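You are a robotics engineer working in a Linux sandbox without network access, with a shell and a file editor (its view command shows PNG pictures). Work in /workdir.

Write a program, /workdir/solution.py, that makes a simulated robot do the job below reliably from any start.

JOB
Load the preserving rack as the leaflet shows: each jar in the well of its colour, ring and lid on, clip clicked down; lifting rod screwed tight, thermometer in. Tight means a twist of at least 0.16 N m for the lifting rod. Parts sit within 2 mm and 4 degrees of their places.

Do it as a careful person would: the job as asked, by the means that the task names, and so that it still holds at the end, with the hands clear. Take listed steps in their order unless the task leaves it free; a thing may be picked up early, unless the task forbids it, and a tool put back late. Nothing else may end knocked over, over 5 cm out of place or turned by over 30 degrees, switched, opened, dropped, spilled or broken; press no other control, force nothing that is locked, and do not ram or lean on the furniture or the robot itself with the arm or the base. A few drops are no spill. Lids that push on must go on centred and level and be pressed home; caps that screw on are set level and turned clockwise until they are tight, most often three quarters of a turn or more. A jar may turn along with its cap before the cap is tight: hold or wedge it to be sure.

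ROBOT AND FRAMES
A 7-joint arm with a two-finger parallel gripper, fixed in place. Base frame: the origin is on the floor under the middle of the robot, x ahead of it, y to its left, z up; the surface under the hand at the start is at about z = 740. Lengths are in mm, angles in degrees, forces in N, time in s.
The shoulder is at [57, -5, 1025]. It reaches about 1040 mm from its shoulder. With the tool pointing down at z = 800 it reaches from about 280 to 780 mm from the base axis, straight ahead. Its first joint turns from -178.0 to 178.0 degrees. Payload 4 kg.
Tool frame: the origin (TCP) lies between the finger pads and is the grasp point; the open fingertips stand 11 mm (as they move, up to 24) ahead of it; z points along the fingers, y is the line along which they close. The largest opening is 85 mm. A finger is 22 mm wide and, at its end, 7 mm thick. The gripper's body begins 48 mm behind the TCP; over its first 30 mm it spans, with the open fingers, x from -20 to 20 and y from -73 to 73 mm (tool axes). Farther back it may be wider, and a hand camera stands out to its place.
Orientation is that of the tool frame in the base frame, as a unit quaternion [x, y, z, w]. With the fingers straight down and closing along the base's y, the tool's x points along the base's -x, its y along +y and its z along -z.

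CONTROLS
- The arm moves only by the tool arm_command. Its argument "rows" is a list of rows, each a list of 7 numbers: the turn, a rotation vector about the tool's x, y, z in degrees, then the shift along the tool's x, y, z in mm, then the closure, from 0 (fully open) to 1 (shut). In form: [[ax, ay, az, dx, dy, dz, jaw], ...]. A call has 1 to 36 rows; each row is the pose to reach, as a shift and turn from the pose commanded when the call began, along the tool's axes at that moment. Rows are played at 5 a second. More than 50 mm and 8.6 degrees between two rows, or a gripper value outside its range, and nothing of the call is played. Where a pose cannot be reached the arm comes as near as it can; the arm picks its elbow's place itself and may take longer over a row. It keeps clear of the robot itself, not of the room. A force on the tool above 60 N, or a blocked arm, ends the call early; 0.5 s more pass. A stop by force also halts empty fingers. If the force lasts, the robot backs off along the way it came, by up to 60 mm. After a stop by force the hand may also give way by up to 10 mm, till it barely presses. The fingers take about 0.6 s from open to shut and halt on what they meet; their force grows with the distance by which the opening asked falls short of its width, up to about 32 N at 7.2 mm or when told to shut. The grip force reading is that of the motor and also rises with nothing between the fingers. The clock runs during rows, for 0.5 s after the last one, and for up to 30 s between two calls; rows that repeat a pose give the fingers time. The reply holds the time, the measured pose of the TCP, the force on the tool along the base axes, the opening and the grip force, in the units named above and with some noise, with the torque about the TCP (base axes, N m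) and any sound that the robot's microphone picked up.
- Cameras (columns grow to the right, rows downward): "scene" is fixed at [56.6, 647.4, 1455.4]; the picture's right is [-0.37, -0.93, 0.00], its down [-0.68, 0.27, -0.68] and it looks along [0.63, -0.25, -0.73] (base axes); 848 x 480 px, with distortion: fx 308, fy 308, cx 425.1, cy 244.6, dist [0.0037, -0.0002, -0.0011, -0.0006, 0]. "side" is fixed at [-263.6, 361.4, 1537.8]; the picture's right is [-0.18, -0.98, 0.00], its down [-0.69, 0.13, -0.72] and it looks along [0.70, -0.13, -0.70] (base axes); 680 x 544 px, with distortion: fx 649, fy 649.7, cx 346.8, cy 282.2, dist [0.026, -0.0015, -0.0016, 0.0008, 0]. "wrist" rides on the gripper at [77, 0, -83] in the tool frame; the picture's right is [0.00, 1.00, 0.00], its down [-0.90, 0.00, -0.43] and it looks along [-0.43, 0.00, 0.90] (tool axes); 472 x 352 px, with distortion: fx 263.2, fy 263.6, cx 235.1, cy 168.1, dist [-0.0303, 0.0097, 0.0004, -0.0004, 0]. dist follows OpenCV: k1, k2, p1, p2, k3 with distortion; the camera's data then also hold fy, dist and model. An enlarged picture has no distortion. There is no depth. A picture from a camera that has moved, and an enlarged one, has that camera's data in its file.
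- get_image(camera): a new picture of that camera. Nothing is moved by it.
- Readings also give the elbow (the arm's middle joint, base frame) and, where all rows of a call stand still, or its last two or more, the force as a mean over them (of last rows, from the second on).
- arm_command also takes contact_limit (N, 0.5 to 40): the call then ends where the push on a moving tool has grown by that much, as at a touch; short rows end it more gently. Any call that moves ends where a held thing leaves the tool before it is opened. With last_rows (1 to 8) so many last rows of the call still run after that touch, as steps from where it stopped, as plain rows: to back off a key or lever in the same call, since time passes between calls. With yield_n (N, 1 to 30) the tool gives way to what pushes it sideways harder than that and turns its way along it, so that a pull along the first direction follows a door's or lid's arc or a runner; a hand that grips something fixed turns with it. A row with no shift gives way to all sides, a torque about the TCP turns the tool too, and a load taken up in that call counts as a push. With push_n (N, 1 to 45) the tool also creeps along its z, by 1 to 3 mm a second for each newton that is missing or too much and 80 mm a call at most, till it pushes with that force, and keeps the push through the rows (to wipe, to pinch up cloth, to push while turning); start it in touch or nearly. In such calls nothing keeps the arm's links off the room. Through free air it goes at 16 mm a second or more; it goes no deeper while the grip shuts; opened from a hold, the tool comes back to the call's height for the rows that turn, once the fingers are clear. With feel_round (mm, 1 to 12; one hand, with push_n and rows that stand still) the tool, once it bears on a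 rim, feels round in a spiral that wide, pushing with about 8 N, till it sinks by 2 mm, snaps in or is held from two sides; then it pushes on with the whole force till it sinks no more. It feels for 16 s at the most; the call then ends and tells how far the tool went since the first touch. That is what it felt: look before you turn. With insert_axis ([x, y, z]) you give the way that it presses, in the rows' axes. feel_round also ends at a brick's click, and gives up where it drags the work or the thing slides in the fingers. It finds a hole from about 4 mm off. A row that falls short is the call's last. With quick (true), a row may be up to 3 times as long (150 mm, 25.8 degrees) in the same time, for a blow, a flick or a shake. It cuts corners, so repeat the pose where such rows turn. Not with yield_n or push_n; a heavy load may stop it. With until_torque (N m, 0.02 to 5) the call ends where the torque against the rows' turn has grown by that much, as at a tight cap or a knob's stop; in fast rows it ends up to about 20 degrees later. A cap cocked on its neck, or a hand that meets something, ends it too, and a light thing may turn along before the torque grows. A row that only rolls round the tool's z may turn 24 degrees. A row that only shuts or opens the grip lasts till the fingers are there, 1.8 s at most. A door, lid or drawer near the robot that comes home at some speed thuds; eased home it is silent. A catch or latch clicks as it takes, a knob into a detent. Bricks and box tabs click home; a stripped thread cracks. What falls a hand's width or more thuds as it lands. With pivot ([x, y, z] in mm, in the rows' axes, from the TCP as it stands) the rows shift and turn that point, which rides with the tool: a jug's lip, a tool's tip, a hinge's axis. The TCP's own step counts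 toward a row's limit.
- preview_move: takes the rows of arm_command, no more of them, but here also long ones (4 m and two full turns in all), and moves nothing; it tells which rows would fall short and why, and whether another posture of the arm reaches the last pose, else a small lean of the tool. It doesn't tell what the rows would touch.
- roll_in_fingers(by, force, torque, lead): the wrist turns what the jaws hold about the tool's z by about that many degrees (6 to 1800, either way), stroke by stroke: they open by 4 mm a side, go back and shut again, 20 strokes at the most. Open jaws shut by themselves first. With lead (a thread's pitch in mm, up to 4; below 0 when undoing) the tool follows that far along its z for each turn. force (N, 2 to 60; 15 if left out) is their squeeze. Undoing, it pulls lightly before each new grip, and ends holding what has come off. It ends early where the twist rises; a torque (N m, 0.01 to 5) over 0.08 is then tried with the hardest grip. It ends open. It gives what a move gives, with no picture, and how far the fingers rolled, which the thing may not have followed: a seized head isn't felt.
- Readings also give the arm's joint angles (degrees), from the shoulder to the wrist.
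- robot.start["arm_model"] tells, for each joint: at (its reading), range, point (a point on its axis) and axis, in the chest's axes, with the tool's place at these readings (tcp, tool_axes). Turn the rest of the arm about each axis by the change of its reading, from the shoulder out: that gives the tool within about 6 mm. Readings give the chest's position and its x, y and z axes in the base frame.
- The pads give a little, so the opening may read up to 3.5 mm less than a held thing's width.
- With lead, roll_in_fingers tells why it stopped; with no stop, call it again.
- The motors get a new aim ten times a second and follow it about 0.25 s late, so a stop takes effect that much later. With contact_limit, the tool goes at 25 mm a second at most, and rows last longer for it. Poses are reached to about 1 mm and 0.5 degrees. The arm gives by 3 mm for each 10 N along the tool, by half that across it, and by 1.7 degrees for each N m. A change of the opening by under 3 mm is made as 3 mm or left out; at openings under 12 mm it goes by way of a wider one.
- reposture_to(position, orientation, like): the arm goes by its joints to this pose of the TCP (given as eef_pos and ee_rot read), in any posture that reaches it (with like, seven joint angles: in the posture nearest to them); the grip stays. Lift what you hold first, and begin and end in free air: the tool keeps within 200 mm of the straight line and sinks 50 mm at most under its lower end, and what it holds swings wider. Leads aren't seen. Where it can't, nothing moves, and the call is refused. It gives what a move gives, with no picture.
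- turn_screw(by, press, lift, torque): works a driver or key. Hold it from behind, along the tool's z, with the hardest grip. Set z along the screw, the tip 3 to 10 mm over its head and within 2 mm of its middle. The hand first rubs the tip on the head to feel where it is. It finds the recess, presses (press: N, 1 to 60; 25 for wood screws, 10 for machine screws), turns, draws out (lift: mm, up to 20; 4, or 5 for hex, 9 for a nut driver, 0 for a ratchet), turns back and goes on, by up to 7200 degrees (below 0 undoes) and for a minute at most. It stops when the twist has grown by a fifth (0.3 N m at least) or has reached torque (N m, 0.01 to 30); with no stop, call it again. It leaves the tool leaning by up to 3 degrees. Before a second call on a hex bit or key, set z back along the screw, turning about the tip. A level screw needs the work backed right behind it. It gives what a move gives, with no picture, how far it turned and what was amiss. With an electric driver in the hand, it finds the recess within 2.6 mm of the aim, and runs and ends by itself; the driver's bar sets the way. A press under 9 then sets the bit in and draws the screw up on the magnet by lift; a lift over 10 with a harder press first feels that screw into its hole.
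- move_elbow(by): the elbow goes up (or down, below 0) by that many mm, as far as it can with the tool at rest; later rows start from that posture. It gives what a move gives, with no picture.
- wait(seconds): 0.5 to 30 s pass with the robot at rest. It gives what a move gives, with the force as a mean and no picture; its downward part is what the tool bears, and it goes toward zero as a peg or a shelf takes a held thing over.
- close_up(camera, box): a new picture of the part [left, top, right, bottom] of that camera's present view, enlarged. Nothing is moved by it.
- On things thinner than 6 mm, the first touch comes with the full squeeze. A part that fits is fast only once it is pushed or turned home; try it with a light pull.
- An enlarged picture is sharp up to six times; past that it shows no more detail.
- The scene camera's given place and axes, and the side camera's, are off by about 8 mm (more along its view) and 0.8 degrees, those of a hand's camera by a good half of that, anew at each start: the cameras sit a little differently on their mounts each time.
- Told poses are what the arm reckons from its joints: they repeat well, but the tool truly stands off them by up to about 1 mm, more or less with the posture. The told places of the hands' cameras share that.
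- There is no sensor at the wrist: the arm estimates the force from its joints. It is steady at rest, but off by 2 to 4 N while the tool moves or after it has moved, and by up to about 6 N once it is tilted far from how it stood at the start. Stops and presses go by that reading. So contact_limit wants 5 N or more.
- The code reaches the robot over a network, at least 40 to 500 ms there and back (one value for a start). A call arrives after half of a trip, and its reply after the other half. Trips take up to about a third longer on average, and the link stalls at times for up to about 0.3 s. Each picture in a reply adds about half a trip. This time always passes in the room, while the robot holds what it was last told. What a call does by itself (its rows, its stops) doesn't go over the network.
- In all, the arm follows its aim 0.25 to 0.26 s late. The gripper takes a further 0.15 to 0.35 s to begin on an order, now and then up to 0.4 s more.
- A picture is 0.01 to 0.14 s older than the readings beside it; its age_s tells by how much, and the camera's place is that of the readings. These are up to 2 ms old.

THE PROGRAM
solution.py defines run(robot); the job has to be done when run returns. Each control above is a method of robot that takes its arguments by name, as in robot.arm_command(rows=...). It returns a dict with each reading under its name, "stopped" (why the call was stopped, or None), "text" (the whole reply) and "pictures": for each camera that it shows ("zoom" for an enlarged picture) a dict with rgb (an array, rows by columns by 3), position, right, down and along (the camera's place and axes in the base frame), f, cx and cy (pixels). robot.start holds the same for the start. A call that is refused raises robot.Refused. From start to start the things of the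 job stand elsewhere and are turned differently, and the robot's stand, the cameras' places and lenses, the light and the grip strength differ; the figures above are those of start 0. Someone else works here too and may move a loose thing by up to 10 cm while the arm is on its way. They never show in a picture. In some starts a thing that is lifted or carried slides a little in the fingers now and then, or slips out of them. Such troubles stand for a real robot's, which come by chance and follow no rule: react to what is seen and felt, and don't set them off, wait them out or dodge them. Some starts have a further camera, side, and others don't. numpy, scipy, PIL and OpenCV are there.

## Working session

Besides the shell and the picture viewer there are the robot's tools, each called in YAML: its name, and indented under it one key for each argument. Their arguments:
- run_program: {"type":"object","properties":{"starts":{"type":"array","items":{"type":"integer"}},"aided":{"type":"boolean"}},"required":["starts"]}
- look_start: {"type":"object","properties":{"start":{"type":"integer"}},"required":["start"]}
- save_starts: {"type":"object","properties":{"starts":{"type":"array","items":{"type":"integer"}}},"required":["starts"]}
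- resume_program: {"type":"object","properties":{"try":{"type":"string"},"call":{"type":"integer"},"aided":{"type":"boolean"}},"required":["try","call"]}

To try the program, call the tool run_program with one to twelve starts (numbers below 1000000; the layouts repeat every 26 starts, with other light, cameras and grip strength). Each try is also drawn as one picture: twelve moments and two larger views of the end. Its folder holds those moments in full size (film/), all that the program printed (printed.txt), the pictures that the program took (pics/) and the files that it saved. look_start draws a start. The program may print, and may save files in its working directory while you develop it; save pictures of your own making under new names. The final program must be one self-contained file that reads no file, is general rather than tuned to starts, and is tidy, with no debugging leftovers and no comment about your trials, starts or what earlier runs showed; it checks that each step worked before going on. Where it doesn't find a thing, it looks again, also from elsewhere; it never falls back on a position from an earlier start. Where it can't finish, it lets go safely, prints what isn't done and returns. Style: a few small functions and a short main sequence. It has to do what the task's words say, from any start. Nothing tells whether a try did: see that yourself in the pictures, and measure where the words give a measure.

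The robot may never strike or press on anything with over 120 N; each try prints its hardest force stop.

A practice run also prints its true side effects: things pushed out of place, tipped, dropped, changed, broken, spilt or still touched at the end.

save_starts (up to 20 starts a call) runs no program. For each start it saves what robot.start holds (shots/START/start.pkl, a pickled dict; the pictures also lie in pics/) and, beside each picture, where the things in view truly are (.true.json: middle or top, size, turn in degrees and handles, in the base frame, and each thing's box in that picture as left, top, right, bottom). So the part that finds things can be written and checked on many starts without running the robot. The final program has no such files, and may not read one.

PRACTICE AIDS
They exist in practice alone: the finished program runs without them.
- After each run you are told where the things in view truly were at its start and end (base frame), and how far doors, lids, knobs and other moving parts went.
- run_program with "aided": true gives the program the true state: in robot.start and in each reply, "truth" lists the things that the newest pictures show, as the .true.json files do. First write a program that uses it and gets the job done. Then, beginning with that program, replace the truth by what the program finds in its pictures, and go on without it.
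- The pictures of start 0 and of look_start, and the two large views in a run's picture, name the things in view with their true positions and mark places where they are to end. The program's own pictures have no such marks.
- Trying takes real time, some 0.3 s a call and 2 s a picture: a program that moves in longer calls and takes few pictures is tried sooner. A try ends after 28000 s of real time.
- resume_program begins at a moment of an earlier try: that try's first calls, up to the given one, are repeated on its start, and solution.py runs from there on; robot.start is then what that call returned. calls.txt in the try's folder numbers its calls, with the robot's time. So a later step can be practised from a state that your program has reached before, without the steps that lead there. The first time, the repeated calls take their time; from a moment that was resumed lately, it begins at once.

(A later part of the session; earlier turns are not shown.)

```bash
cd /workdir && cat src/c_parts.py src/d_see.py
```

```text
# ---------------------------------------------------------------- shapes of the things
# An edge is a row of 12 numbers: point, tangent, a direction to the outside, and the tint
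# (weights of log red, green and blue) in which the inside stands out from the outside.

LIGHT = np.array([0.5, 0.4, 0.1])
WARM = np.array([0.7, 0.0, -0.7])
PALE = np.array([0.9, 0.2, -0.5])
BLACK = -0.35 * LIGHT
RED = np.array([0.7, -0.7, 0.0])
COLOURS = {"purple": np.array([0.6, -0.78, 0.18]), "green": np.array([0.25, 0.55, -0.8]),
           "orange": np.array([0.65, 0.11, -0.76]), "yellow": np.array([0.46, 0.35, -0.81])}
WELLS = {"purple": 45, "green": 135, "orange": 225, "yellow": 315}
WELL_CIRCLE, TUBE = 66.5, np.array([88.0, 0.0, 52.0])
CLIP_HALF = [(11, 19), (16, 9), (27, 9), (28.7, 6.5), (28.7, -10.5), (27.3, -14.2), (30.7, -18.8)]
CLIP_LINE = np.array([(-x, 0, z) for x, z in CLIP_HALF[::-1]] + [(x, 0, z) for x, z in CLIP_HALF])


def edges(points, tangents, outward, tint):
    return np.hstack(np.broadcast_arrays(points, tangents, outward, tint)).astype(float)


def circle(centre, radius, tint, count=32, side=1):
    out = heading(np.arange(count) * 360 / count)
    return edges(centre + radius * out, np.cross(Z, out), side * out, tint)


def band(centre, inner, outer, tint, count=32):
    return np.vstack([circle(centre, outer, tint, count), circle(centre, inner, tint, count, -1)])


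def segment(a, b, outward, tint, count):
    a, b = np.array(a, float), np.array(b, float)
    return edges(a + np.outer((np.arange(count) + 0.5) / count, b - a), unit(b - a), outward, tint)


def rectangle(length, width, z, tint, count=10):
    ends = [np.array([x * length / 2, y * width / 2, z]) for x, y in ((1, 1), (-1, 1), (-1, -1), (1, -1))]
    return np.vstack([segment(a, b, unit(np.cross(b - a, Z)), tint, count)
                      for a, b in zip(ends, ends[1:] + ends[:1])])


def flanks(eye, radius, low, high, tint, count):
    """The two sides of a cylinder round z as seen from the eye."""
    spread = np.degrees(np.arccos(min(1.0, radius / np.hypot(*eye[:2]))))
    sides = heading(bearing(eye) + np.array([spread, -spread]))
    return np.vstack([segment(radius * s + Z * low, radius * s + Z * high, s, tint, count) for s in sides])


def rim(eye, radius, z, facing, tint, count=32):
    """The part of a cylinder's end that lies on its outline; `facing` is 1 at the top, else -1."""
    e = circle(Z * z, radius, tint, count)
    sight = eye - e[:, :3]
    keep = ((sight * e[:, 6:9]).sum(1) > 0) != (sight[:, 2] * facing > 0)
    e[:, 6:9] += facing * Z
    return e[keep]


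def jar_outline(eye, tint):
    parts = [rim(eye, 24.5, 47, 1, tint), rim(eye, 24.4, 3.5, -1, tint)]
    if np.hypot(*eye[:2]) > 0.15 * abs(eye[2]) + 24:
        parts.append(flanks(eye, 24.5, 3.5, 47, tint, 5))
    return np.vstack(parts)


def ring_outline(eye):
    ring = band(Z, 22.5, 26.6, RED)
    tab = [segment((28, y, 1), (36, y, 1), Y * y, 1.1 * RED, 4) for y in (-6, 6)]
    return np.vstack([ring[ring[:, 0] < 25.8], *tab, segment((36.5, -6, 1), (36.5, 6, 1), X, 1.1 * RED, 4)])


def lid_outline(eye):
    return band(Z * 12, 23.4, 26.6, LIGHT)


def clip_outline(eye):
    """From its side a clip shows its bright cut edge, from above the outline of its strip."""
    parts = []
    for a, b in zip(CLIP_LINE, CLIP_LINE[1:]):
        normal, count = unit(np.cross(b - a, Y)), int(np.linalg.norm(b - a) / 5) + 1
        for s in (1, -1):
            if abs(eye[1]) > abs(eye[2]):
                offset = Y * 8 * np.sign(eye[1]) + 0.6 * s * normal
                parts.append(segment(a + offset, b + offset, s * normal, LIGHT, count))
            elif normal @ unit(eye - a) > 0.3 and min(a[2], b[2]) > -11:
                parts.append(segment(a + Y * 8 * s, b + Y * 8 * s, Y * s, PALE, 2 * count))
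    for s in (1, -1):
        if abs(eye[1]) < abs(eye[2]):
            x, z = (30.7, -18.8) if eye[0] * s > 40 else (28.3, 8)
            parts.append(segment((x * s, -7, z), (x * s, 7, z), X * s, PALE, 8))
    return np.vstack(parts)


def rod_outline(eye):
    return np.vstack([flanks(eye, 3.7, -118, -18, PALE, 20), flanks(eye, 15.4, -7, 8, BLACK, 4),
                      rim(eye, 12.5, 13, 1, BLACK), rim(eye, 3, -125, -1, PALE, 8)])


def thermometer_outline(eye):
    return np.vstack([flanks(eye, 2.75, -98, -22, PALE, 18), flanks(eye, 19.3, -3, 4, WARM, 4),
                      rim(eye, 19.3, 6.5, 1, WARM), rim(eye, 1, -107.5, -1, PALE, 8)])


def rack_outline(eye):
    wells = [band(WELL_CIRCLE * heading(WELLS[c]) + Z * 18, 25.5, 31, COLOURS[c], 12) for c in WELLS]
    return np.vstack([*wells, circle(Z * 7, 105, PALE, 24)])


def rack_marks(eye):
    """The rack's dark holes, which show its place more sharply than its wells do."""
    outer = [97.1 * heading(a) for a in range(0, 360, 10)]
    inner = [25 * heading(a) for a in range(0, 360, 45)]
    return np.vstack([circle(p + Z * 7, 2, -LIGHT, 6) for p in outer + inner])


def leaflet_outline(eye):
    sides = [segment((0, 211 * s, 2), (20, 211 * s, 37), Y * s, PALE, 6) for s in (1, -1)]
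    return np.vstack([segment((0, -211, 2), (0, 211, 2), -X, PALE, 30), *sides])


def grid(corner, *sides, pitch=5.0):
    """Points over the line, face or block that the sides span."""
    spans = [np.outer(np.linspace(0, 1, int(np.linalg.norm(s) / pitch) + 2), s) for s in sides]
    return np.array([corner + sum(p) for p in itertools.product(*spans)])


def drum(centre, radius, low, high):
    """Points over the side and the ends of a cylinder."""
    rings = [(radius, z) for z in np.linspace(low, high, int((high - low) / 6) + 2)]
    rings += [(r, z) for r in np.arange(radius - 8, 0, -8) for z in (low, high)]
    return np.vstack([circle(centre + Z * z, r, Z, int(r * 1.3) + 4)[:, :3] for r, z in rings])


@dataclass(eq=False)
class Kind:
    """What a kind of thing looks like and how it may lie on the table."""
    name: str
    outline: callable
    body: np.ndarray
    rests: tuple = (np.eye(4),)
    turns: range = range(1)             # the headings that a search tries
    pitch: float = 1.0                  # the search's grid
    probe: tuple = (1.5, 2.0)           # how far inside and outside of an edge it compares
    colours: tuple = ("grey",)
    slack: tuple = (20, 20, 0, 0, 0, 10)  # how freely a fit shifts and turns it
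    twins: range = range(1)             # turns about its z that leave it the same
    slip: tuple = (4, 0.4, 3, 0.7, 5, 0.7)  # how freely a fit moves it in the fingers


O = np.zeros(3)
ROUND = range(0, 360, 15)
STICK = dict(turns=range(0, 360, 3), pitch=1.5, probe=(2.7, 3), slack=(20, 20, 4, 0, 4, 10), twins=ROUND)
PLANK = dict(turns=range(0, 180, 4), pitch=3.0, probe=(5, 6), colours=("orange", "yellow"))
JARS = {c: Kind(f"{c} jar", lambda eye, c=c: jar_outline(eye, 0.85 * COLOURS[c] + 0.15 * WARM),
                np.vstack([drum(O, 25, 0, 50), drum(O, 27, 50, 56), drum(O, 22.5, 56, 64)]), pitch=2.5,
                probe=(11, 7), colours=(c,), slack=(20, 20, 0, 0, 0, 0), twins=ROUND,
                slip=(0.2, 0.1, 1, 0, 0.2, 0)) for c in WELLS}
RING = Kind("ring", ring_outline, np.vstack([circle(Z, 26.6, Z)[:, :3], grid(X * 27 - Y * 6, X * 9.5, Y * 12)]),
            (shift(Z * 15), np.eye(4)), range(0, 360, 10), 1.25, colours=("orange", "purple"))
LID = Kind("lid", lid_outline, drum(O, 27, 0, 12), slack=(20, 20, 0, 0, 0, 0), twins=ROUND)
CLIP = Kind("clip", clip_outline,
            np.vstack([grid(a - Y * 8, b - a, Y * 16, pitch=6) for a, b in zip(CLIP_LINE, CLIP_LINE[1:])]),
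            (shift(Z * 8) @ turn(X * 90), shift(Z * 19)), range(0, 360, 4), probe=(0.6, 2.2),
            twins=range(0, 360, 180))
ROD = Kind("lifting rod", rod_outline, np.vstack([drum(O, 4, -125, -14), drum(O, 15.5, -14, 13)]),
           (shift(Z * 15.8) @ turn(Y * 84.5),), **STICK)
THERMOMETER = Kind("thermometer", thermometer_outline, np.vstack([drum(O, 3, -107.5, -6), drum(O, 21, -6, 6)]),
                   (shift(Z * 20.6) @ turn(Y * 80),), **STICK)
RACK = Kind("rack", rack_outline,
            np.vstack([drum(O, 105, 6, 7), drum(O, 10.5, 7, 26), drum(TUBE * [1, 1, 0], 7, 7, 52)]
                      + [circle(WELL_CIRCLE * heading(a) + Z * 23, 30, Z)[:, :3] for a in WELLS.values()]),
            turns=range(0, 360, 4), pitch=2.0, probe=(2.5, 4), colours=("grey", *COLOURS))
BOARD = Kind("ring board", lambda eye: rectangle(192, 152, 3, WARM),
             np.vstack([grid(np.array([-96, -76, 6]), X * 192, Y * 152, pitch=8)]
                       + [grid(np.array([-98, y, 15]), X * 196) for y in (-60, -35, 35, 60)]), **PLANK)
STAND = Kind("stand", lambda eye: rectangle(140, 80, 3, WARM),
             np.vstack([grid(np.array([-70, -40, 6]), X * 140, Y * 80), drum(X * 30, 16, 6, 40),
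                        drum(-X * 30, 16, 6, 40)]), **PLANK)
LEAFLET = Kind("leaflet", leaflet_outline,
               np.vstack([grid(-Y * 212, Y * 424, np.array([152, 0, 274]), pitch=9),
                          grid(-Y * 212 + Z * 3, Y * 424, X * 165, pitch=12)]),
               turns=range(-90, 120, 2), pitch=4.0, probe=(5, 8))


@dataclass(eq=False)
class Thing:
    kind: Kind
    pose: np.ndarray
    match: float = 1.0                  # the share of its edges that the pictures bear out
    views: list = field(default_factory=list)
    seated: bool = False

    @property
    def place(self):
        return at(self.pose)

    @property
    def points(self):
        return carry(self.pose, self.kind.body)

    @property
    def bounds(self):
        return np.array([self.kind.body.min(0), self.kind.body.max(0)])


# ---------------------------------------------------------------- seeing

def camera_pose(picture):
    pose = shift(picture["position"])
    pose[:3, :3] = np.transpose([picture[axis] for axis in ("right", "down", "along")])
    return pose


class View:
    """An undistorted picture in log colours, blank where the fingers hide the scene."""

    def __init__(self, picture, hand, opening, correction):
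        self.told = camera_pose(picture)
        self.pose = self.told @ correction
        self.focal, self.middle = picture["f"], np.array([picture["cx"], picture["cy"]])
        self.colours = np.log(cv2.GaussianBlur(np.float32(picture["rgb"]), (0, 0), 0.6) + 12)
        for box in corners(hand_boxes(opening)[:4]):
            for side in (1, -1):
                self.hide(carry(hand, box * [1, side, 1]))

    @property
    def eye(self):
        return at(self.pose)

    def project(self, points):
        local = (points - self.eye) @ self.pose[:3, :3]
        return local[..., :2] / np.maximum(local[..., 2:], 1) * self.focal + self.middle

    def hide(self, points):
        outline = cv2.convexHull(np.int32(self.project(points).clip(-20000, 20000)))
        cv2.fillConvexPoly(self.colours, outline, [np.nan] * 3)

    def sample(self, points):
        """Colours at a two-dimensional array of points."""
        return cv2.remap(self.colours, np.float32(self.project(points)), None, cv2.INTER_LINEAR,
                         borderValue=[np.nan] * 3)

    def ground(self, pixels, height):
        rays = np.c_[(pixels - self.middle) / self.focal, np.ones(len(pixels))] @ self.pose[:3, :3].T
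        return self.eye + rays * (height - self.eye[2]) / np.minimum(rays[:, 2:], -0.3)

    def field(self, height, pitch):
        """A level grid of points that covers the picture."""
        rows, columns = self.colours.shape[:2]
        seen = self.ground(np.array([(0, 0), (columns, 0), (0, rows), (columns, rows)]), height)
        xs, ys = (np.arange(seen[:, i].min(), seen[:, i].max(), pitch) for i in (0, 1))
        return np.stack(np.broadcast_arrays(xs[None], ys[:, None], height), -1)


def placed_edges(outline, pose, eye):
    """Points, outward directions square to the line of sight, and tints of a thing's edges."""
    e = outline(carry(inverse(pose), eye))
    points, tangents, outward = carry(pose, e[:, :3]), e[:, 3:6] @ pose[:3, :3].T, e[:, 6:9] @ pose[:3, :3].T
    normals = unit(np.cross(tangents, points - eye))
    return points, normals * np.sign((normals * outward).sum(1, keepdims=True)), e[:, 9:]


def edge_offsets(view, outline, pose, reach):
    """For each edge point in view: how far out and how plainly the picture has that edge."""
    points, normals, tints = placed_edges(outline, pose, view.eye)
    pixel = np.linalg.norm(at(pose) - view.eye) / view.focal
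    gap = max(0.9 * pixel, reach / 6, 0.3)
    count = int(np.ceil(3 * max(reach, 2 * pixel) / gap))
    steps = np.arange(-count - 3, count + 4) * gap / 3
    profile = (view.sample(points[:, None] + steps[:, None] * normals[:, None]) * tints[:, None]).sum(2)
    contrast, steps = profile[:, :-6] - profile[:, 6:], steps[3:-3]
    seen = np.isfinite(contrast).all(1)
    contrast = contrast[seen]
    best = (np.tanh(2 * contrast) * (1 - 0.4 * (steps / steps[-1]) ** 2) + 0.5 * contrast).argmax(1)
    peak = np.maximum(contrast - 0.7 * contrast[np.arange(len(best)), best, None], 0)
    peak *= abs(steps - steps[best, None]) < 1.1 * gap
    offsets = ((peak + 1e-9) * steps).sum(1) / (peak + 1e-9).sum(1)
    plain = np.clip(contrast[np.arange(len(best)), best] / 0.12 - 0.25, 0, 1)
    return points[seen], normals[seen], offsets, plain, np.full(len(best), pixel), tints[seen, 0]


def motion_rows(frame, points, normals):
    """How each edge moves outward with a shift along and a turn about the frame's axes."""
    return np.hstack([normals @ frame[:3, :3], np.radians(np.cross(points - at(frame), normals)) @ frame[:3, :3]])


def robust_step(rows, offsets, weights, slack, scale):
    rows = rows * slack
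    step = np.zeros(rows.shape[1])
    for _ in range(6):
        w = weights / (1 + ((rows @ step - offsets) / scale) ** 2) / scale ** 2
        step = np.linalg.solve(rows.T @ (rows * w[:, None]) + 4 * np.eye(len(step)), rows.T @ (w * offsets))
    return step * slack


def small_move(step):
    return shift(step[:3]) @ turn(step[3:6])


def level_frame(pose):
    """Upright axes at a thing, x along its length."""
    along = pose[:3, 0] if abs(pose[2, 0]) < 0.7 else pose[:3, 2]
    return flat(at(pose), bearing(along))


def fit(kind, pose, views, reach=5.0, slack=None, frame=None, outline=None):
    """The thing drawn onto its edges in the views. Blur may swell the edges by about a pixel."""
    slack, outline = np.r_[kind.slack if slack is None else slack, 0.5], outline or kind.outline
    for reach in (reach, reach, *np.geomspace(reach, min(reach, 1.5), 4)):
        found = [edge_offsets(view, outline, pose, reach) for view in views]
        points, normals, offsets, plain, pixel, groups = map(np.concatenate, zip(*found))
        axes = level_frame(pose) if frame is None else frame
        rows, tolerance = np.c_[motion_rows(axes, points, normals), pixel], 0.4 + 0.7 * pixel
        step = robust_step(rows, offsets, plain, slack, np.maximum(tolerance / 2, reach / 3))
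        pose = axes @ small_move(step) @ inverse(axes) @ pose
    agree = plain * (abs(rows @ step - offsets) < tolerance)
    names, counts = np.unique(outline(carry(inverse(pose), views[0].eye))[:, 9], return_counts=True)
    shares = [agree[groups == n].sum() / max((groups == n).sum(), 0.6 * c) for n, c in zip(names, counts)]
    return Thing(kind, pose, np.prod(shares) ** (1 / len(shares)), views)


def hue(thing):
    """The colour just inside the thing's edges, without its brightness."""
    samples = []
    for view in thing.views:
        points, normals, _ = placed_edges(thing.kind.outline, thing.pose, view.eye)
        samples += [c - c.mean() for c in view.sample((points - thing.kind.probe[0] * normals)[None])[0]]
    return np.nanmedian(samples, 0) if np.isfinite(samples).any() else O


def colour_name(thing):
    seen = hue(thing)
    return "grey" if np.linalg.norm(seen) < 0.24 else min(COLOURS, key=lambda c: between(seen, COLOURS[c]))


def guesses(kind, rest, view, count):
    """The likeliest poses of a kind of thing in one view, by trying all places and headings."""
    points, normals, tints = placed_edges(kind.outline, rest, Z * 1e4 + X)
    keep = np.linspace(0, len(points) - 1, min(len(points), 56)).astype(int)
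    points, normals, tints = points[keep], normals[keep], tints[keep]
    places = view.field(TABLE + np.median(points[:, 2]), kind.pitch)
    colours, (height, width) = view.sample(places), places.shape[:2]
    pad = int((np.hypot(*points.T[:2]).max() + 10) / kind.pitch)
    layers = {}
    for tint in set(map(tuple, tints)):
        level = np.pad((colours @ tint - 4 * sum(tint)) * 40 + 128, pad, constant_values=np.nan).clip(1, 254)
        layers[tint] = np.uint8(np.nan_to_num(level, nan=0)), np.uint8(np.nan_to_num(level, nan=255))
    best, angles = np.zeros((height, width), np.uint8), np.zeros((height, width), np.int16)
    cap = 9
    for angle in kind.turns:
        inner, outer = ((carry(turn(Z * angle), points + d * normals)[:, :2] / kind.pitch).round().astype(int)
                        + pad for d in (-kind.probe[0], kind.probe[1]))
        total = np.zeros((height, width), np.uint16)
        for (ax, ay), (bx, by), tint in zip(inner, outer, map(tuple, tints)):
            step = cv2.subtract(layers[tint][0][ay:ay + height, ax:ax + width],
                                layers[tint][1][by:by + height, bx:bx + width])
            total += cv2.threshold(step, cap, cap, cv2.THRESH_TRUNC)[1]
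        total = cv2.convertScaleAbs(total, alpha=100 / cap / len(points))
        angles[total > best] = angle
        best = cv2.max(best, total)
    found = []
    for _ in range(count):
        _, score, _, (x, y) = cv2.minMaxLoc(best)
        if score > 45:
            found.append((score, flat(places[y, x] * [1, 1, 0] + Z * TABLE, angles[y, x]) @ rest))
        cv2.circle(best, (x, y), int(18 / kind.pitch), 0, -1)
    return found


def calibrate(rack, views):
    """The true seat of the hand camera, as a correction, and the rack's pose along with it."""
    pose, correction = rack.pose, np.eye(4)
    slack = np.array([10, 10, 0, 0, 0, 3, 5, 5, 5, 1, 1, 1])
    for outline, reach in [(rack_outline, r) for r in (10, 10, 6, 3, 2)] + [(rack_marks, 1.2)] * 3:
        found, rows = [edge_offsets(v, outline, pose, reach) for v in views], []
        for view, (points, normals, *_) in zip(views, found):
            rows.append(np.hstack([motion_rows(pose, points, normals), -motion_rows(view.pose, points, normals)]))
        _, _, offsets, plain, *_ = map(np.concatenate, zip(*found))
        step = robust_step(np.vstack(rows), offsets, plain, slack, reach / 3)
        pose, correction = pose @ small_move(step), correction @ small_move(step[6:])
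        for view in views:
            view.pose = view.told @ correction
    return correction, Thing(RACK, pose, np.mean(abs(offsets[plain > 0.5]) < 0.6))


def table_outline(views):
    """The convex outline of the blue table top."""
    points = []
    for view in views:
        blue = cv2.erode(np.uint8(view.colours @ WARM < -0.14), np.ones((7, 7)))
        points.append(view.ground(np.argwhere(blue[::4, ::4])[:, ::-1] * 4, TABLE)[:, :2])
    return cv2.convexHull(np.float32(np.vstack(points)))


def depth_in(outline, place):
    return cv2.pointPolygonTest(outline, (float(place[0]), float(place[1])), True)


def seeing(views, place):
    return [v for v in views if np.isfinite(v.sample(place[None, None])).all()]


def locate(kind, views, allowed, count):
    """Things of a kind in the views at places that are allowed, the best first."""
    hints = [g for view in views for rest in kind.rests for g in guesses(kind, rest, view, count + 2)]
    tried, found = [], []
    for _, pose in sorted(hints, key=lambda g: -g[0]):
        if len(tried) < 10 * count + 10 and allowed(at(pose)) and all(abs(pose - p).max() > 0.2 and (
                apart(at(pose), at(p)) > 6 or abs(pose - p)[:3, :3].max() > 0.2) for p in tried):
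            tried.append(pose)
            found.append(fit(kind, pose, seeing(views, at(pose)) or views, 2 * kind.pitch + 3))
    things = []
    for thing in sorted(found, key=lambda t: -t.match):
        if (allowed(thing.place) and all(apart(thing.place, t.place) > 25 for t in things)
                and colour_name(thing) in kind.colours):
            things.append(thing)
    return things
```

```bash
cd /workdir && cat src/e_bench.py src/f_hand.py
```

```text
# ---------------------------------------------------------------- the workplace

STOCK = {**dict.fromkeys([BOARD, STAND, *JARS.values(), ROD, THERMOMETER], 1), RING: 4, LID: 4, CLIP: 4}
SURE = 0.5                              # the match from which a thing counts as seen
SIGHT = 14.5                            # the camera's clearest line of sight, from the tool's z


class Bench:
    """The arm, its camera, and what is known of the things on the table."""

    def __init__(self, robot):
        self.arm = Arm(robot)
        self.lens = robot.start["pictures"]["wrist"]
        self.mount = inverse(self.arm.pose) @ camera_pose(self.lens)
        self.correction = np.eye(4)
        self.things = []
        self.table = None
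        self.held = None                # the thing in the fingers, and the grasp
        self.lost = []                  # the kinds of things that went missing, and where

    def of(self, kind):
        return [t for t in self.things if t.kind is kind]

    def loose(self, kind):
        return [t for t in self.of(kind) if not t.seated]

    @property
    def rack(self):
        return self.of(RACK)[0].pose

    def obstacles(self, *but):
        return np.vstack([np.empty((0, 3))] + [t.points for t in self.things if t not in but])

    def picture(self, points, margin=10):
        """An enlarged wrist picture that takes in the points."""
        local = carry(inverse(self.arm.pose @ self.mount @ self.correction), points)
        pixels = local[:, :2] / local[:, 2:].clip(30) * self.lens["f"] + [self.lens["cx"], self.lens["cy"]]
        size = np.array(self.lens["rgb"].shape[1::-1])
        margin = margin * self.lens["f"] / local[:, 2].clip(30).mean()
        low = (pixels.min(0) - margin).clip(0, size - 60)
        high = (pixels.max(0) + margin).clip(low + 60, size)
        reply = self.arm.robot.close_up(camera="wrist", box=[int(v) for v in (*low, *high)])
        return View(reply["pictures"]["zoom"], self.arm.pose, self.arm.width, self.correction)

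    def look(self, place, radius, distance=410, side=0.0, slant=None, offset=O):
        """Moves the camera over a place and takes a picture; none where it can't get there."""
        reach, angle = radial(place + offset)
        slant = np.clip((reach - 620) / 14, 0, 35) if slant is None else slant
        pose = tool(O, angle + side, slant + SIGHT)
        sight = heading(angle + side) * np.sin(np.radians(slant)) - Z * np.cos(np.radians(slant))
        goal = shift(place + offset - distance * sight - at(pose @ self.mount)) @ pose
        path = self.arm.plan(goal, self.obstacles())
        if path is None or self.arm.follow(path):
            return []
        return [self.picture(circle(place, radius, Z)[:, :3], 0)]

    def on_table(self, place):
        """Whether a loose thing could be there."""
        x, y, _ = carry(inverse(self.of(LEAFLET)[0].pose), place)
        return depth_in(self.table, place) > 0 and not (x > 0 and abs(y) < 205)


def sweep(bench):
    """Close views that cover the table within the arm's reach."""
    views = []
    for i, reach in enumerate((330, 510, 690, 860)):
        for angle in np.arange(-90, 120, np.degrees(200 / reach))[::(-1) ** i]:
            if depth_in(bench.table, polar(reach, angle, TABLE)) > 10:
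                views += bench.look(polar(reach, angle, TABLE), 175)
    return views


def find_rack(bench, views):
    """Finds the rack and the leaflet, and sets the camera true by the rack."""
    for kind, depth in ((RACK, 80), (LEAFLET, 100)):
        found = locate(kind, views, lambda p: depth_in(bench.table, p) > depth, 1)
        if not found or found[0].match < 0.4:
            raise Trouble(f"the {kind.name} was not found")
        bench.things.append(found[0])
    rack = bench.of(RACK)[0]
    middle, across = rack.place + Z * 10, heading(radial(rack.place)[1] + 90)
    close = [v for s in (-150, 150) for v in bench.look(middle, 110, 330, offset=across * s)]
    for distance, side, slant in ((300, 90, 10), (230, 120, -SIGHT), (230, 0, -SIGHT), (230, -120, -SIGHT),
                                  (300, -90, 10)):
        close += bench.look(middle, 110, distance, side, slant)
    bench.correction, measured = calibrate(rack, close)
    if measured.match < 0.7:
        raise Trouble("the rack was not seen clearly")
    rack.pose = measured.pose
    for view in views:
        view.pose = view.told @ bench.correction
    leaflet = bench.of(LEAFLET)[0]
    leaflet.pose = fit(LEAFLET, leaflet.pose, views, 10).pose


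def add_things(bench, kind, views):
    """Adds what the views show of a kind's missing things."""
    def is_new(place):
        return (bench.on_table(place) and apart(place, at(bench.rack)) > 100
                and all(apart(place, t.place) > 25 for t in bench.of(kind)))

    missing = STOCK[kind] - len(bench.of(kind))
    if missing:
        bench.things += [t for t in locate(kind, views, is_new, missing) if t.match > SURE][:missing]


def search(bench, kind, place):
    """Looks for a thing round the place where it went missing, then all over the table."""
    known, across = len(bench.things), heading(radial(place)[1] + 90)
    add_things(bench, kind, [v for s in (-80, 80) for v in bench.look(place, 170, offset=across * s)])
    if len(bench.things) == known:
        add_things(bench, kind, sweep(bench))


def survey(bench):
    """Finds the table and everything on it."""
    bench.things = []
    bench.arm.straighten()
    angles = sorted(range(-60, 101, 40), reverse=bool(radial(at(bench.arm.pose))[1] > 20))
    wide = [v for a in angles for v in bench.look(polar(660, a, TABLE), 600, 455, slant=20)]
    bench.table = table_outline(wide)
    views = sweep(bench)
    bench.table = table_outline(wide + views)
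    find_rack(bench, views)
    for view in views:
        view.hide(bench.of(LEAFLET)[0].points)
    for kind in STOCK:
        add_things(bench, kind, views)


# ---------------------------------------------------------------- choosing grasps and places

@dataclass
class Grasp:
    pose: np.ndarray                    # the hand, in the thing's frame
    opening: float
    width: float                        # what the fingers read when they hold it
    cost: float = 0.0
    gentle: bool = False


def pinch(place, facing, tilt, width):
    """The hand with the low end of its pads, shut to `width`, at a place."""
    x = -11 * np.clip(tilt / 40, -1, 1)
    lift = (11 - abs(x)) * abs(np.sin(np.radians(tilt)))
    return tool(place + Z * lift, facing, tilt) @ shift([-x, 0, -fingertip(width)])


def grasp_of(thing, hand, opening, width, cost=0.0, gentle=False):
    return Grasp(inverse(thing.pose) @ hand, opening, width, cost, gentle)


def jar_grasps(jar):
    return [grasp_of(jar, tool(carry(jar.pose, Z * 52), facing, tilt), opening, 53.5, tilt / 8 + cost)
            for facing in ROUND for tilt in (0, 8, 16, 26) for opening, cost in ((74, 0), (63, 1))]


def lid_grasps(lid):
    return [grasp_of(lid, pinch(lid.place + Z * 2.5, facing, tilt, 54), opening, 53.5, tilt / 12 + cost)
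            for facing in ROUND for tilt in (0, 10, 20, 30, 42) for opening, cost in ((70, 0), (62, 1))]


def tab_grasps(ring, depth, gentle):
    """The fingers stand on both sides of the tab, `depth` under its lower face."""
    hand = shift([39, 0, -depth]) @ pinch(O, 180, 0, 12)
    return [Grasp(about(X * 39, turn(X * lean) @ turn(Y * tilt)) @ hand, 19, 11, (abs(lean) + abs(tilt)) / 2, gentle)
            for lean in (0, -3, 3) for tilt in (0, -3, 3)]


def leg_grasps(clip, tilts, cost=0.0):
    """Across the legs of a clip that lies on its side; tilted from its hump toward its feet."""
    feet = bearing(-clip.pose[:3, 2])
    place = carry(clip.pose, Z * 2) - Z * 6.3
    return [grasp_of(clip, pinch(place, feet + back, tilt, 61), opening, 60, cost + extra + abs(tilt - tilts[0]) / 15)
            for back in ((0,) if tilts[0] else (0, 180)) for tilt in tilts for opening, extra in ((76, 0), (68, 1))]


def lying_clip_grasps(clip):
    along = bearing(clip.pose[:3, 0])
    hump = carry(clip.pose, Z * 19) - Z * 5.5
    by_hump = [grasp_of(clip, pinch(hump, along + back, tilt, 2), 16, 1, 3 + tilt / 15)
               for back in (0, 180) for tilt in (0, 15, 30, 45)]
    return leg_grasps(clip, (0, 15, 30, 45, 55)) + by_hump


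def turning_clip_grasps(clip):
    return leg_grasps(clip, (45, 40, 50))


def hump_grasps(clip):
    along = bearing(clip.pose[:3, 0])
    return [grasp_of(clip, pinch(carry(clip.pose, Z * 11), along + back, tilt, 16), 32, 16, abs(tilt) / 8)
            for back in (0, 180) for tilt in (0, 10, 20, 30)]


def stick_grasps(stick):
    """From above or from a side, best near the head where the stick's weight is."""
    along, grasps = stick.pose[:3, 2], []
    head, shaft = (31, 8) if stick.kind is ROD else (42, 6)
    holds = (30, shaft, 0), (0, head, 1), (48, shaft, 1.5), (70, shaft, 3)
    for (down, width, cost), roll, tilt, back in itertools.product(
            holds, range(-40, 41, 8), range(0, 55, 9), (0, 180)):
        place = stick.place - along * down
        hand = tool(place, bearing(along) + back, tilt) @ shift([8 * tilt / 45, 0, 6 - fingertip(width)])
        grasps.append(grasp_of(stick, about(place, turn(along * roll)) @ hand, width + 12, width,
                               cost + abs(roll) / 20 + tilt / 25))
    return grasps


def head_grasps(stick):
    """Over the head toward the tip, so that the same hand can hold the stick upright."""
    width, depth = (31, 8) if stick.kind is ROD else (42, 12)
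    return [grasp_of(stick, tool(stick.place, bearing(-stick.pose[:3, 2]), tilt) @ shift(Z * (depth - fingertip(width))),
                     width + 16, width, abs(tilt - 45) / 10) for tilt in (45, 38, 52)]


def backed(hand):
    return hand @ shift(-Z * 72 / max(-hand[2, 2], 0.75))


def raised(hand, height=70):
    return shift(Z * height) @ hand


def awkwardness(hand, opening, obstacles):
    """The cost of having the hand at a thing, and of the ways there and back; infinite if it won't do."""
    if hand[2, 2] > -0.45 or wrist_angles(hand) is None:
        return np.inf
    poses = hand, backed(hand), raised(hand)
    cost = sum(map(strain, poses)) / 2
    if cost == np.inf or hand_bottom(hand, opening) < TABLE - 0.5:
        return np.inf
    near = obstacles[apart(obstacles, at(hand)) < 330]
    gap = min(hand_gap(pose, opening, near) for pose in (*poses, hand @ shift(-Z * 25)))
    return cost + max(0, 10 - gap) / 3 if gap > 1.5 else np.inf


def surroundings(bench, thing):
    """What the hand must keep off; it may touch the board that a ring lies on."""
    return bench.obstacles(thing, *(bench.of(BOARD) if thing.kind is RING else ()))


def ranked_grasps(bench, thing, grasps):
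    obstacles = surroundings(bench, thing)
    costs = [g.cost + awkwardness(thing.pose @ g.pose, g.opening, obstacles) for g in grasps]
    return [(c, g) for c, g in sorted(zip(costs, grasps), key=lambda pair: pair[0]) if c < np.inf]


def ranked_targets(bench, thing, grasp, targets, roll):
    """The targets, and their twins, at which the grasp can deliver the thing; the best first."""
    obstacles, found = surroundings(bench, thing), []
    for i, target in enumerate(targets):
        for pose in (target @ turn(Z * a) for a in thing.kind.twins):
            cost = awkwardness(pose @ grasp.pose, grasp.opening, obstacles)
            if cost < np.inf:
                found.append((cost + i / 10 + abs(wrist_angles(pose @ grasp.pose)[3] - roll) / 150, pose))
        if found and min(cost for cost, _ in found) < 1.5 + i / 8:
            break
    return sorted(found, key=lambda pair: pair[0])


def best_grasp(bench, thing, grasps, targets):
    """The least awkward grasp that serves for both taking and placing, with its cost."""
    best = np.inf, None
    for cost, grasp in ranked_grasps(bench, thing, grasps)[:25]:
        if cost < best[0] - 0.7:
            placed = ranked_targets(bench, thing, grasp, targets, wrist_angles(thing.pose @ grasp.pose)[3])
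            if placed and cost + placed[0][0] < best[0]:
                best = cost + placed[0][0], grasp
    return best


def free_spots(bench, thing):
    """Roomy places within easy reach, the best first."""
    nearest = cKDTree(bench.obstacles(thing)[:, :2])
    spots = [polar(r, a, TABLE) for r in range(380, 690, 25) for a in np.arange(-80, 110, 1500 / r)]
    room = [min(nearest.query(s[:2])[0], depth_in(bench.table, s) + 10, 110) for s in spots]
    worth = [r - apart(s, thing.place) / 25 - abs(radial(s)[0] - 540) / 10 for r, s in zip(room, spots)]
    chosen = []
    for i in np.argsort(worth)[::-1]:
        if room[i] > 45 and len(chosen) < 12 and all(apart(spots[i], s) > 55 for s in chosen):
            chosen.append(spots[i])
    return chosen


def free_poses(bench, thing, rest, next_grasps):
    """Poses on free table in which one of the next grasps will be easy."""
    nearest, found = cKDTree(bench.obstacles(thing)[:, :2]), []
    for i, spot in enumerate(free_spots(bench, thing)):
        for angle in range(0, 360, 30 if len(thing.kind.turns) > 1 else 360):
            there = Thing(thing.kind, flat(spot, radial(spot)[1] + angle) @ rest)
            if (nearest.query(there.points[:, :2])[0].min() > 18
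                    and min(depth_in(bench.table, p) for p in there.points[::7]) > 25):
                obstacles = surroundings(bench, thing)
                cost = min(g.cost + awkwardness(there.pose @ g.pose, g.opening, obstacles)
                           for g in next_grasps(there)[:4])
                found.append((cost + i / 5, there.pose))
    return [pose for cost, pose in sorted(found, key=lambda pair: pair[0])[:14] if cost < 8]


# ---------------------------------------------------------------- taking and setting down

def holds(arm, grasp):
    return grasp.width - 4.5 < arm.width < grasp.width + 3.5


def lose(bench, thing, place):
    """Forgets where a thing is, so that it will be looked for round the place."""
    bench.things.remove(thing)
    bench.lost.append((thing.kind, place * [1, 1, 0] + Z * TABLE))


def look_again(bench, thing, slack=None):
    """Updates a thing's pose from a new picture; tells how far it was off."""
    view = bench.picture(thing.points)
    seen = fit(thing.kind, thing.pose, [view], 5, slack or np.multiply(thing.kind.slack, (1, 1, 0, 0, 0, 1)))
    if seen.match < 0.35:
        lose(bench, thing, thing.place)
        raise Trouble(f"the {thing.kind.name} is not where it was")
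    if thing.views and apart(seen.place, thing.place) < 5:
        seen = fit(thing.kind, seen.pose, [view] * 4 + thing.views, 2)
    else:
        thing.views = []
    off = np.linalg.norm(seen.points - thing.points, axis=1).max()
    thing.pose = seen.pose
    return off


def take(bench, thing, grasp):
    """Goes over the thing, looks at it once more, grips it and lifts it."""
    arm = bench.arm
    for _ in range(3):
        arm.opening = grasp.opening
        hand = thing.pose @ grasp.pose
        arm.travel(backed(hand), bench.obstacles(), then=[hand, raised(hand)])
        if look_again(bench, thing) < 6:
            break
    hand = thing.pose @ grasp.pose
    if awkwardness(hand, grasp.opening, surroundings(bench, thing)) == np.inf:
        raise Trouble(f"no room to grip the {thing.kind.name}")
    arm.line(hand @ shift(-Z * 34))
    touched = arm.line(hand @ shift(-Z * 8), contact_limit=8)
    if touched or arm.line(hand @ shift(Z * 2 * grasp.gentle), contact_limit=6):
        if np.linalg.norm(at(arm.pose) - at(hand)) > 3.5:
            raise Trouble(f"the hand met something at the {thing.kind.name}")
    arm.grip(9.5 if grasp.gentle else 0)
    if not holds(arm, grasp):
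        arm.grip(grasp.opening)
        raise Trouble(f"the fingers missed the {thing.kind.name}")
    sideways = Y * at(inverse(arm.pose) @ hand)[1]
    arm.load = Thing(thing.kind, inverse(arm.pose @ shift(sideways)) @ thing.pose)
    bench.held = thing, grasp
    if arm.line(raised(arm.pose, 4 if grasp.gentle else 70), 10):
        raise Trouble(f"the {thing.kind.name} did not come up")


def regauge(bench):
    """Measures how the thing sits in the fingers now."""
    arm, (thing, grasp) = bench.arm, bench.held
    if not holds(arm, grasp):
        raise Trouble(f"the {thing.kind.name} slipped out")
    expected = Thing(thing.kind, arm.pose @ arm.load.pose)
    view = bench.picture(expected.points)
    seen = fit(thing.kind, expected.pose, [view], 5, thing.kind.slip, arm.pose @ shift(Z * 15))
    if seen.match > 0.45:
        arm.load.pose = inverse(arm.pose) @ seen.pose


def bring(bench, targets, height=45):
    """Carries the thing over one of the targets and tells which."""
    arm, (thing, grasp) = bench.arm, bench.held
    for _, target in ranked_targets(bench, thing, grasp, targets, arm.reading["joint angles"][6])[:6]:
        hand = target @ inverse(arm.load.pose)
        path = arm.plan(raised(hand, height), bench.obstacles(thing), then=[hand])
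        if path:
            if arm.follow(path):
                raise Trouble(f"the arm was stopped with the {thing.kind.name}")
            regauge(bench)
            return target
    raise Trouble(f"no way to bring the {thing.kind.name} to its place")


def lower(bench, target, entry=3.0):
    """Lowers the thing till it bears on something; tells how much too high it is then."""
    arm = bench.arm
    hand = target @ inverse(arm.load.pose)
    arm.line(raised(hand, entry + 12), 10)
    if not arm.line(raised(hand, entry + 2), contact_limit=7):
        arm.line(raised(hand, -6), contact_limit=6)
    return arm.pose[2, 3] - hand[2, 3]


def let_go(bench, pose=None):
    """Opens the fingers and draws the hand back."""
    arm, (thing, grasp) = bench.arm, bench.held
    thing.pose, thing.views = arm.pose @ arm.load.pose if pose is None else pose, []
    arm.load = bench.held = None
    arm.grip(grasp.opening)
    arm.line(backed(arm.pose), 15)


def settled(bench, target):
    """The target, moved level to where the held thing is."""
    return shift((at(bench.arm.pose @ bench.arm.load.pose) - at(target)) * [1, 1, 0]) @ target


def set_down(bench, targets):
    target = bring(bench, targets)
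    if lower(bench, target) > 6:
        raise Trouble("the place to set it down is not free")
    let_go(bench, settled(bench, target))


def is_covered(bench, thing):
    """Whether a stick lies on or over the thing."""
    for stick in bench.loose(ROD) + bench.loose(THERMOMETER):
        if stick is not thing:
            distance, nearest = cKDTree(thing.points[:, :2]).query(stick.points[:, :2])
            under = thing.points[nearest[distance < 5], 2].max(initial=0)
            if (stick.points[distance < 5, 2] > under).any():
                return True
    return False


def take_one(bench, things, grasps_of, targets_of):
    """Takes the handiest of the things and tells its targets; None where none can be taken."""
    best = np.inf, None
    for thing in sorted(things, key=lambda t: radial(t.place)[0]):
        if best[0] > 3 and not is_covered(bench, thing):
            targets = targets_of(thing)
            cost, grasp = best_grasp(bench, thing, grasps_of(thing), targets)
            if cost < best[0]:
                best = cost, (thing, grasp, targets)
    if best[1] is None:
        return None
    thing, grasp, targets = best[1]
    take(bench, thing, grasp)
    return targets
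```

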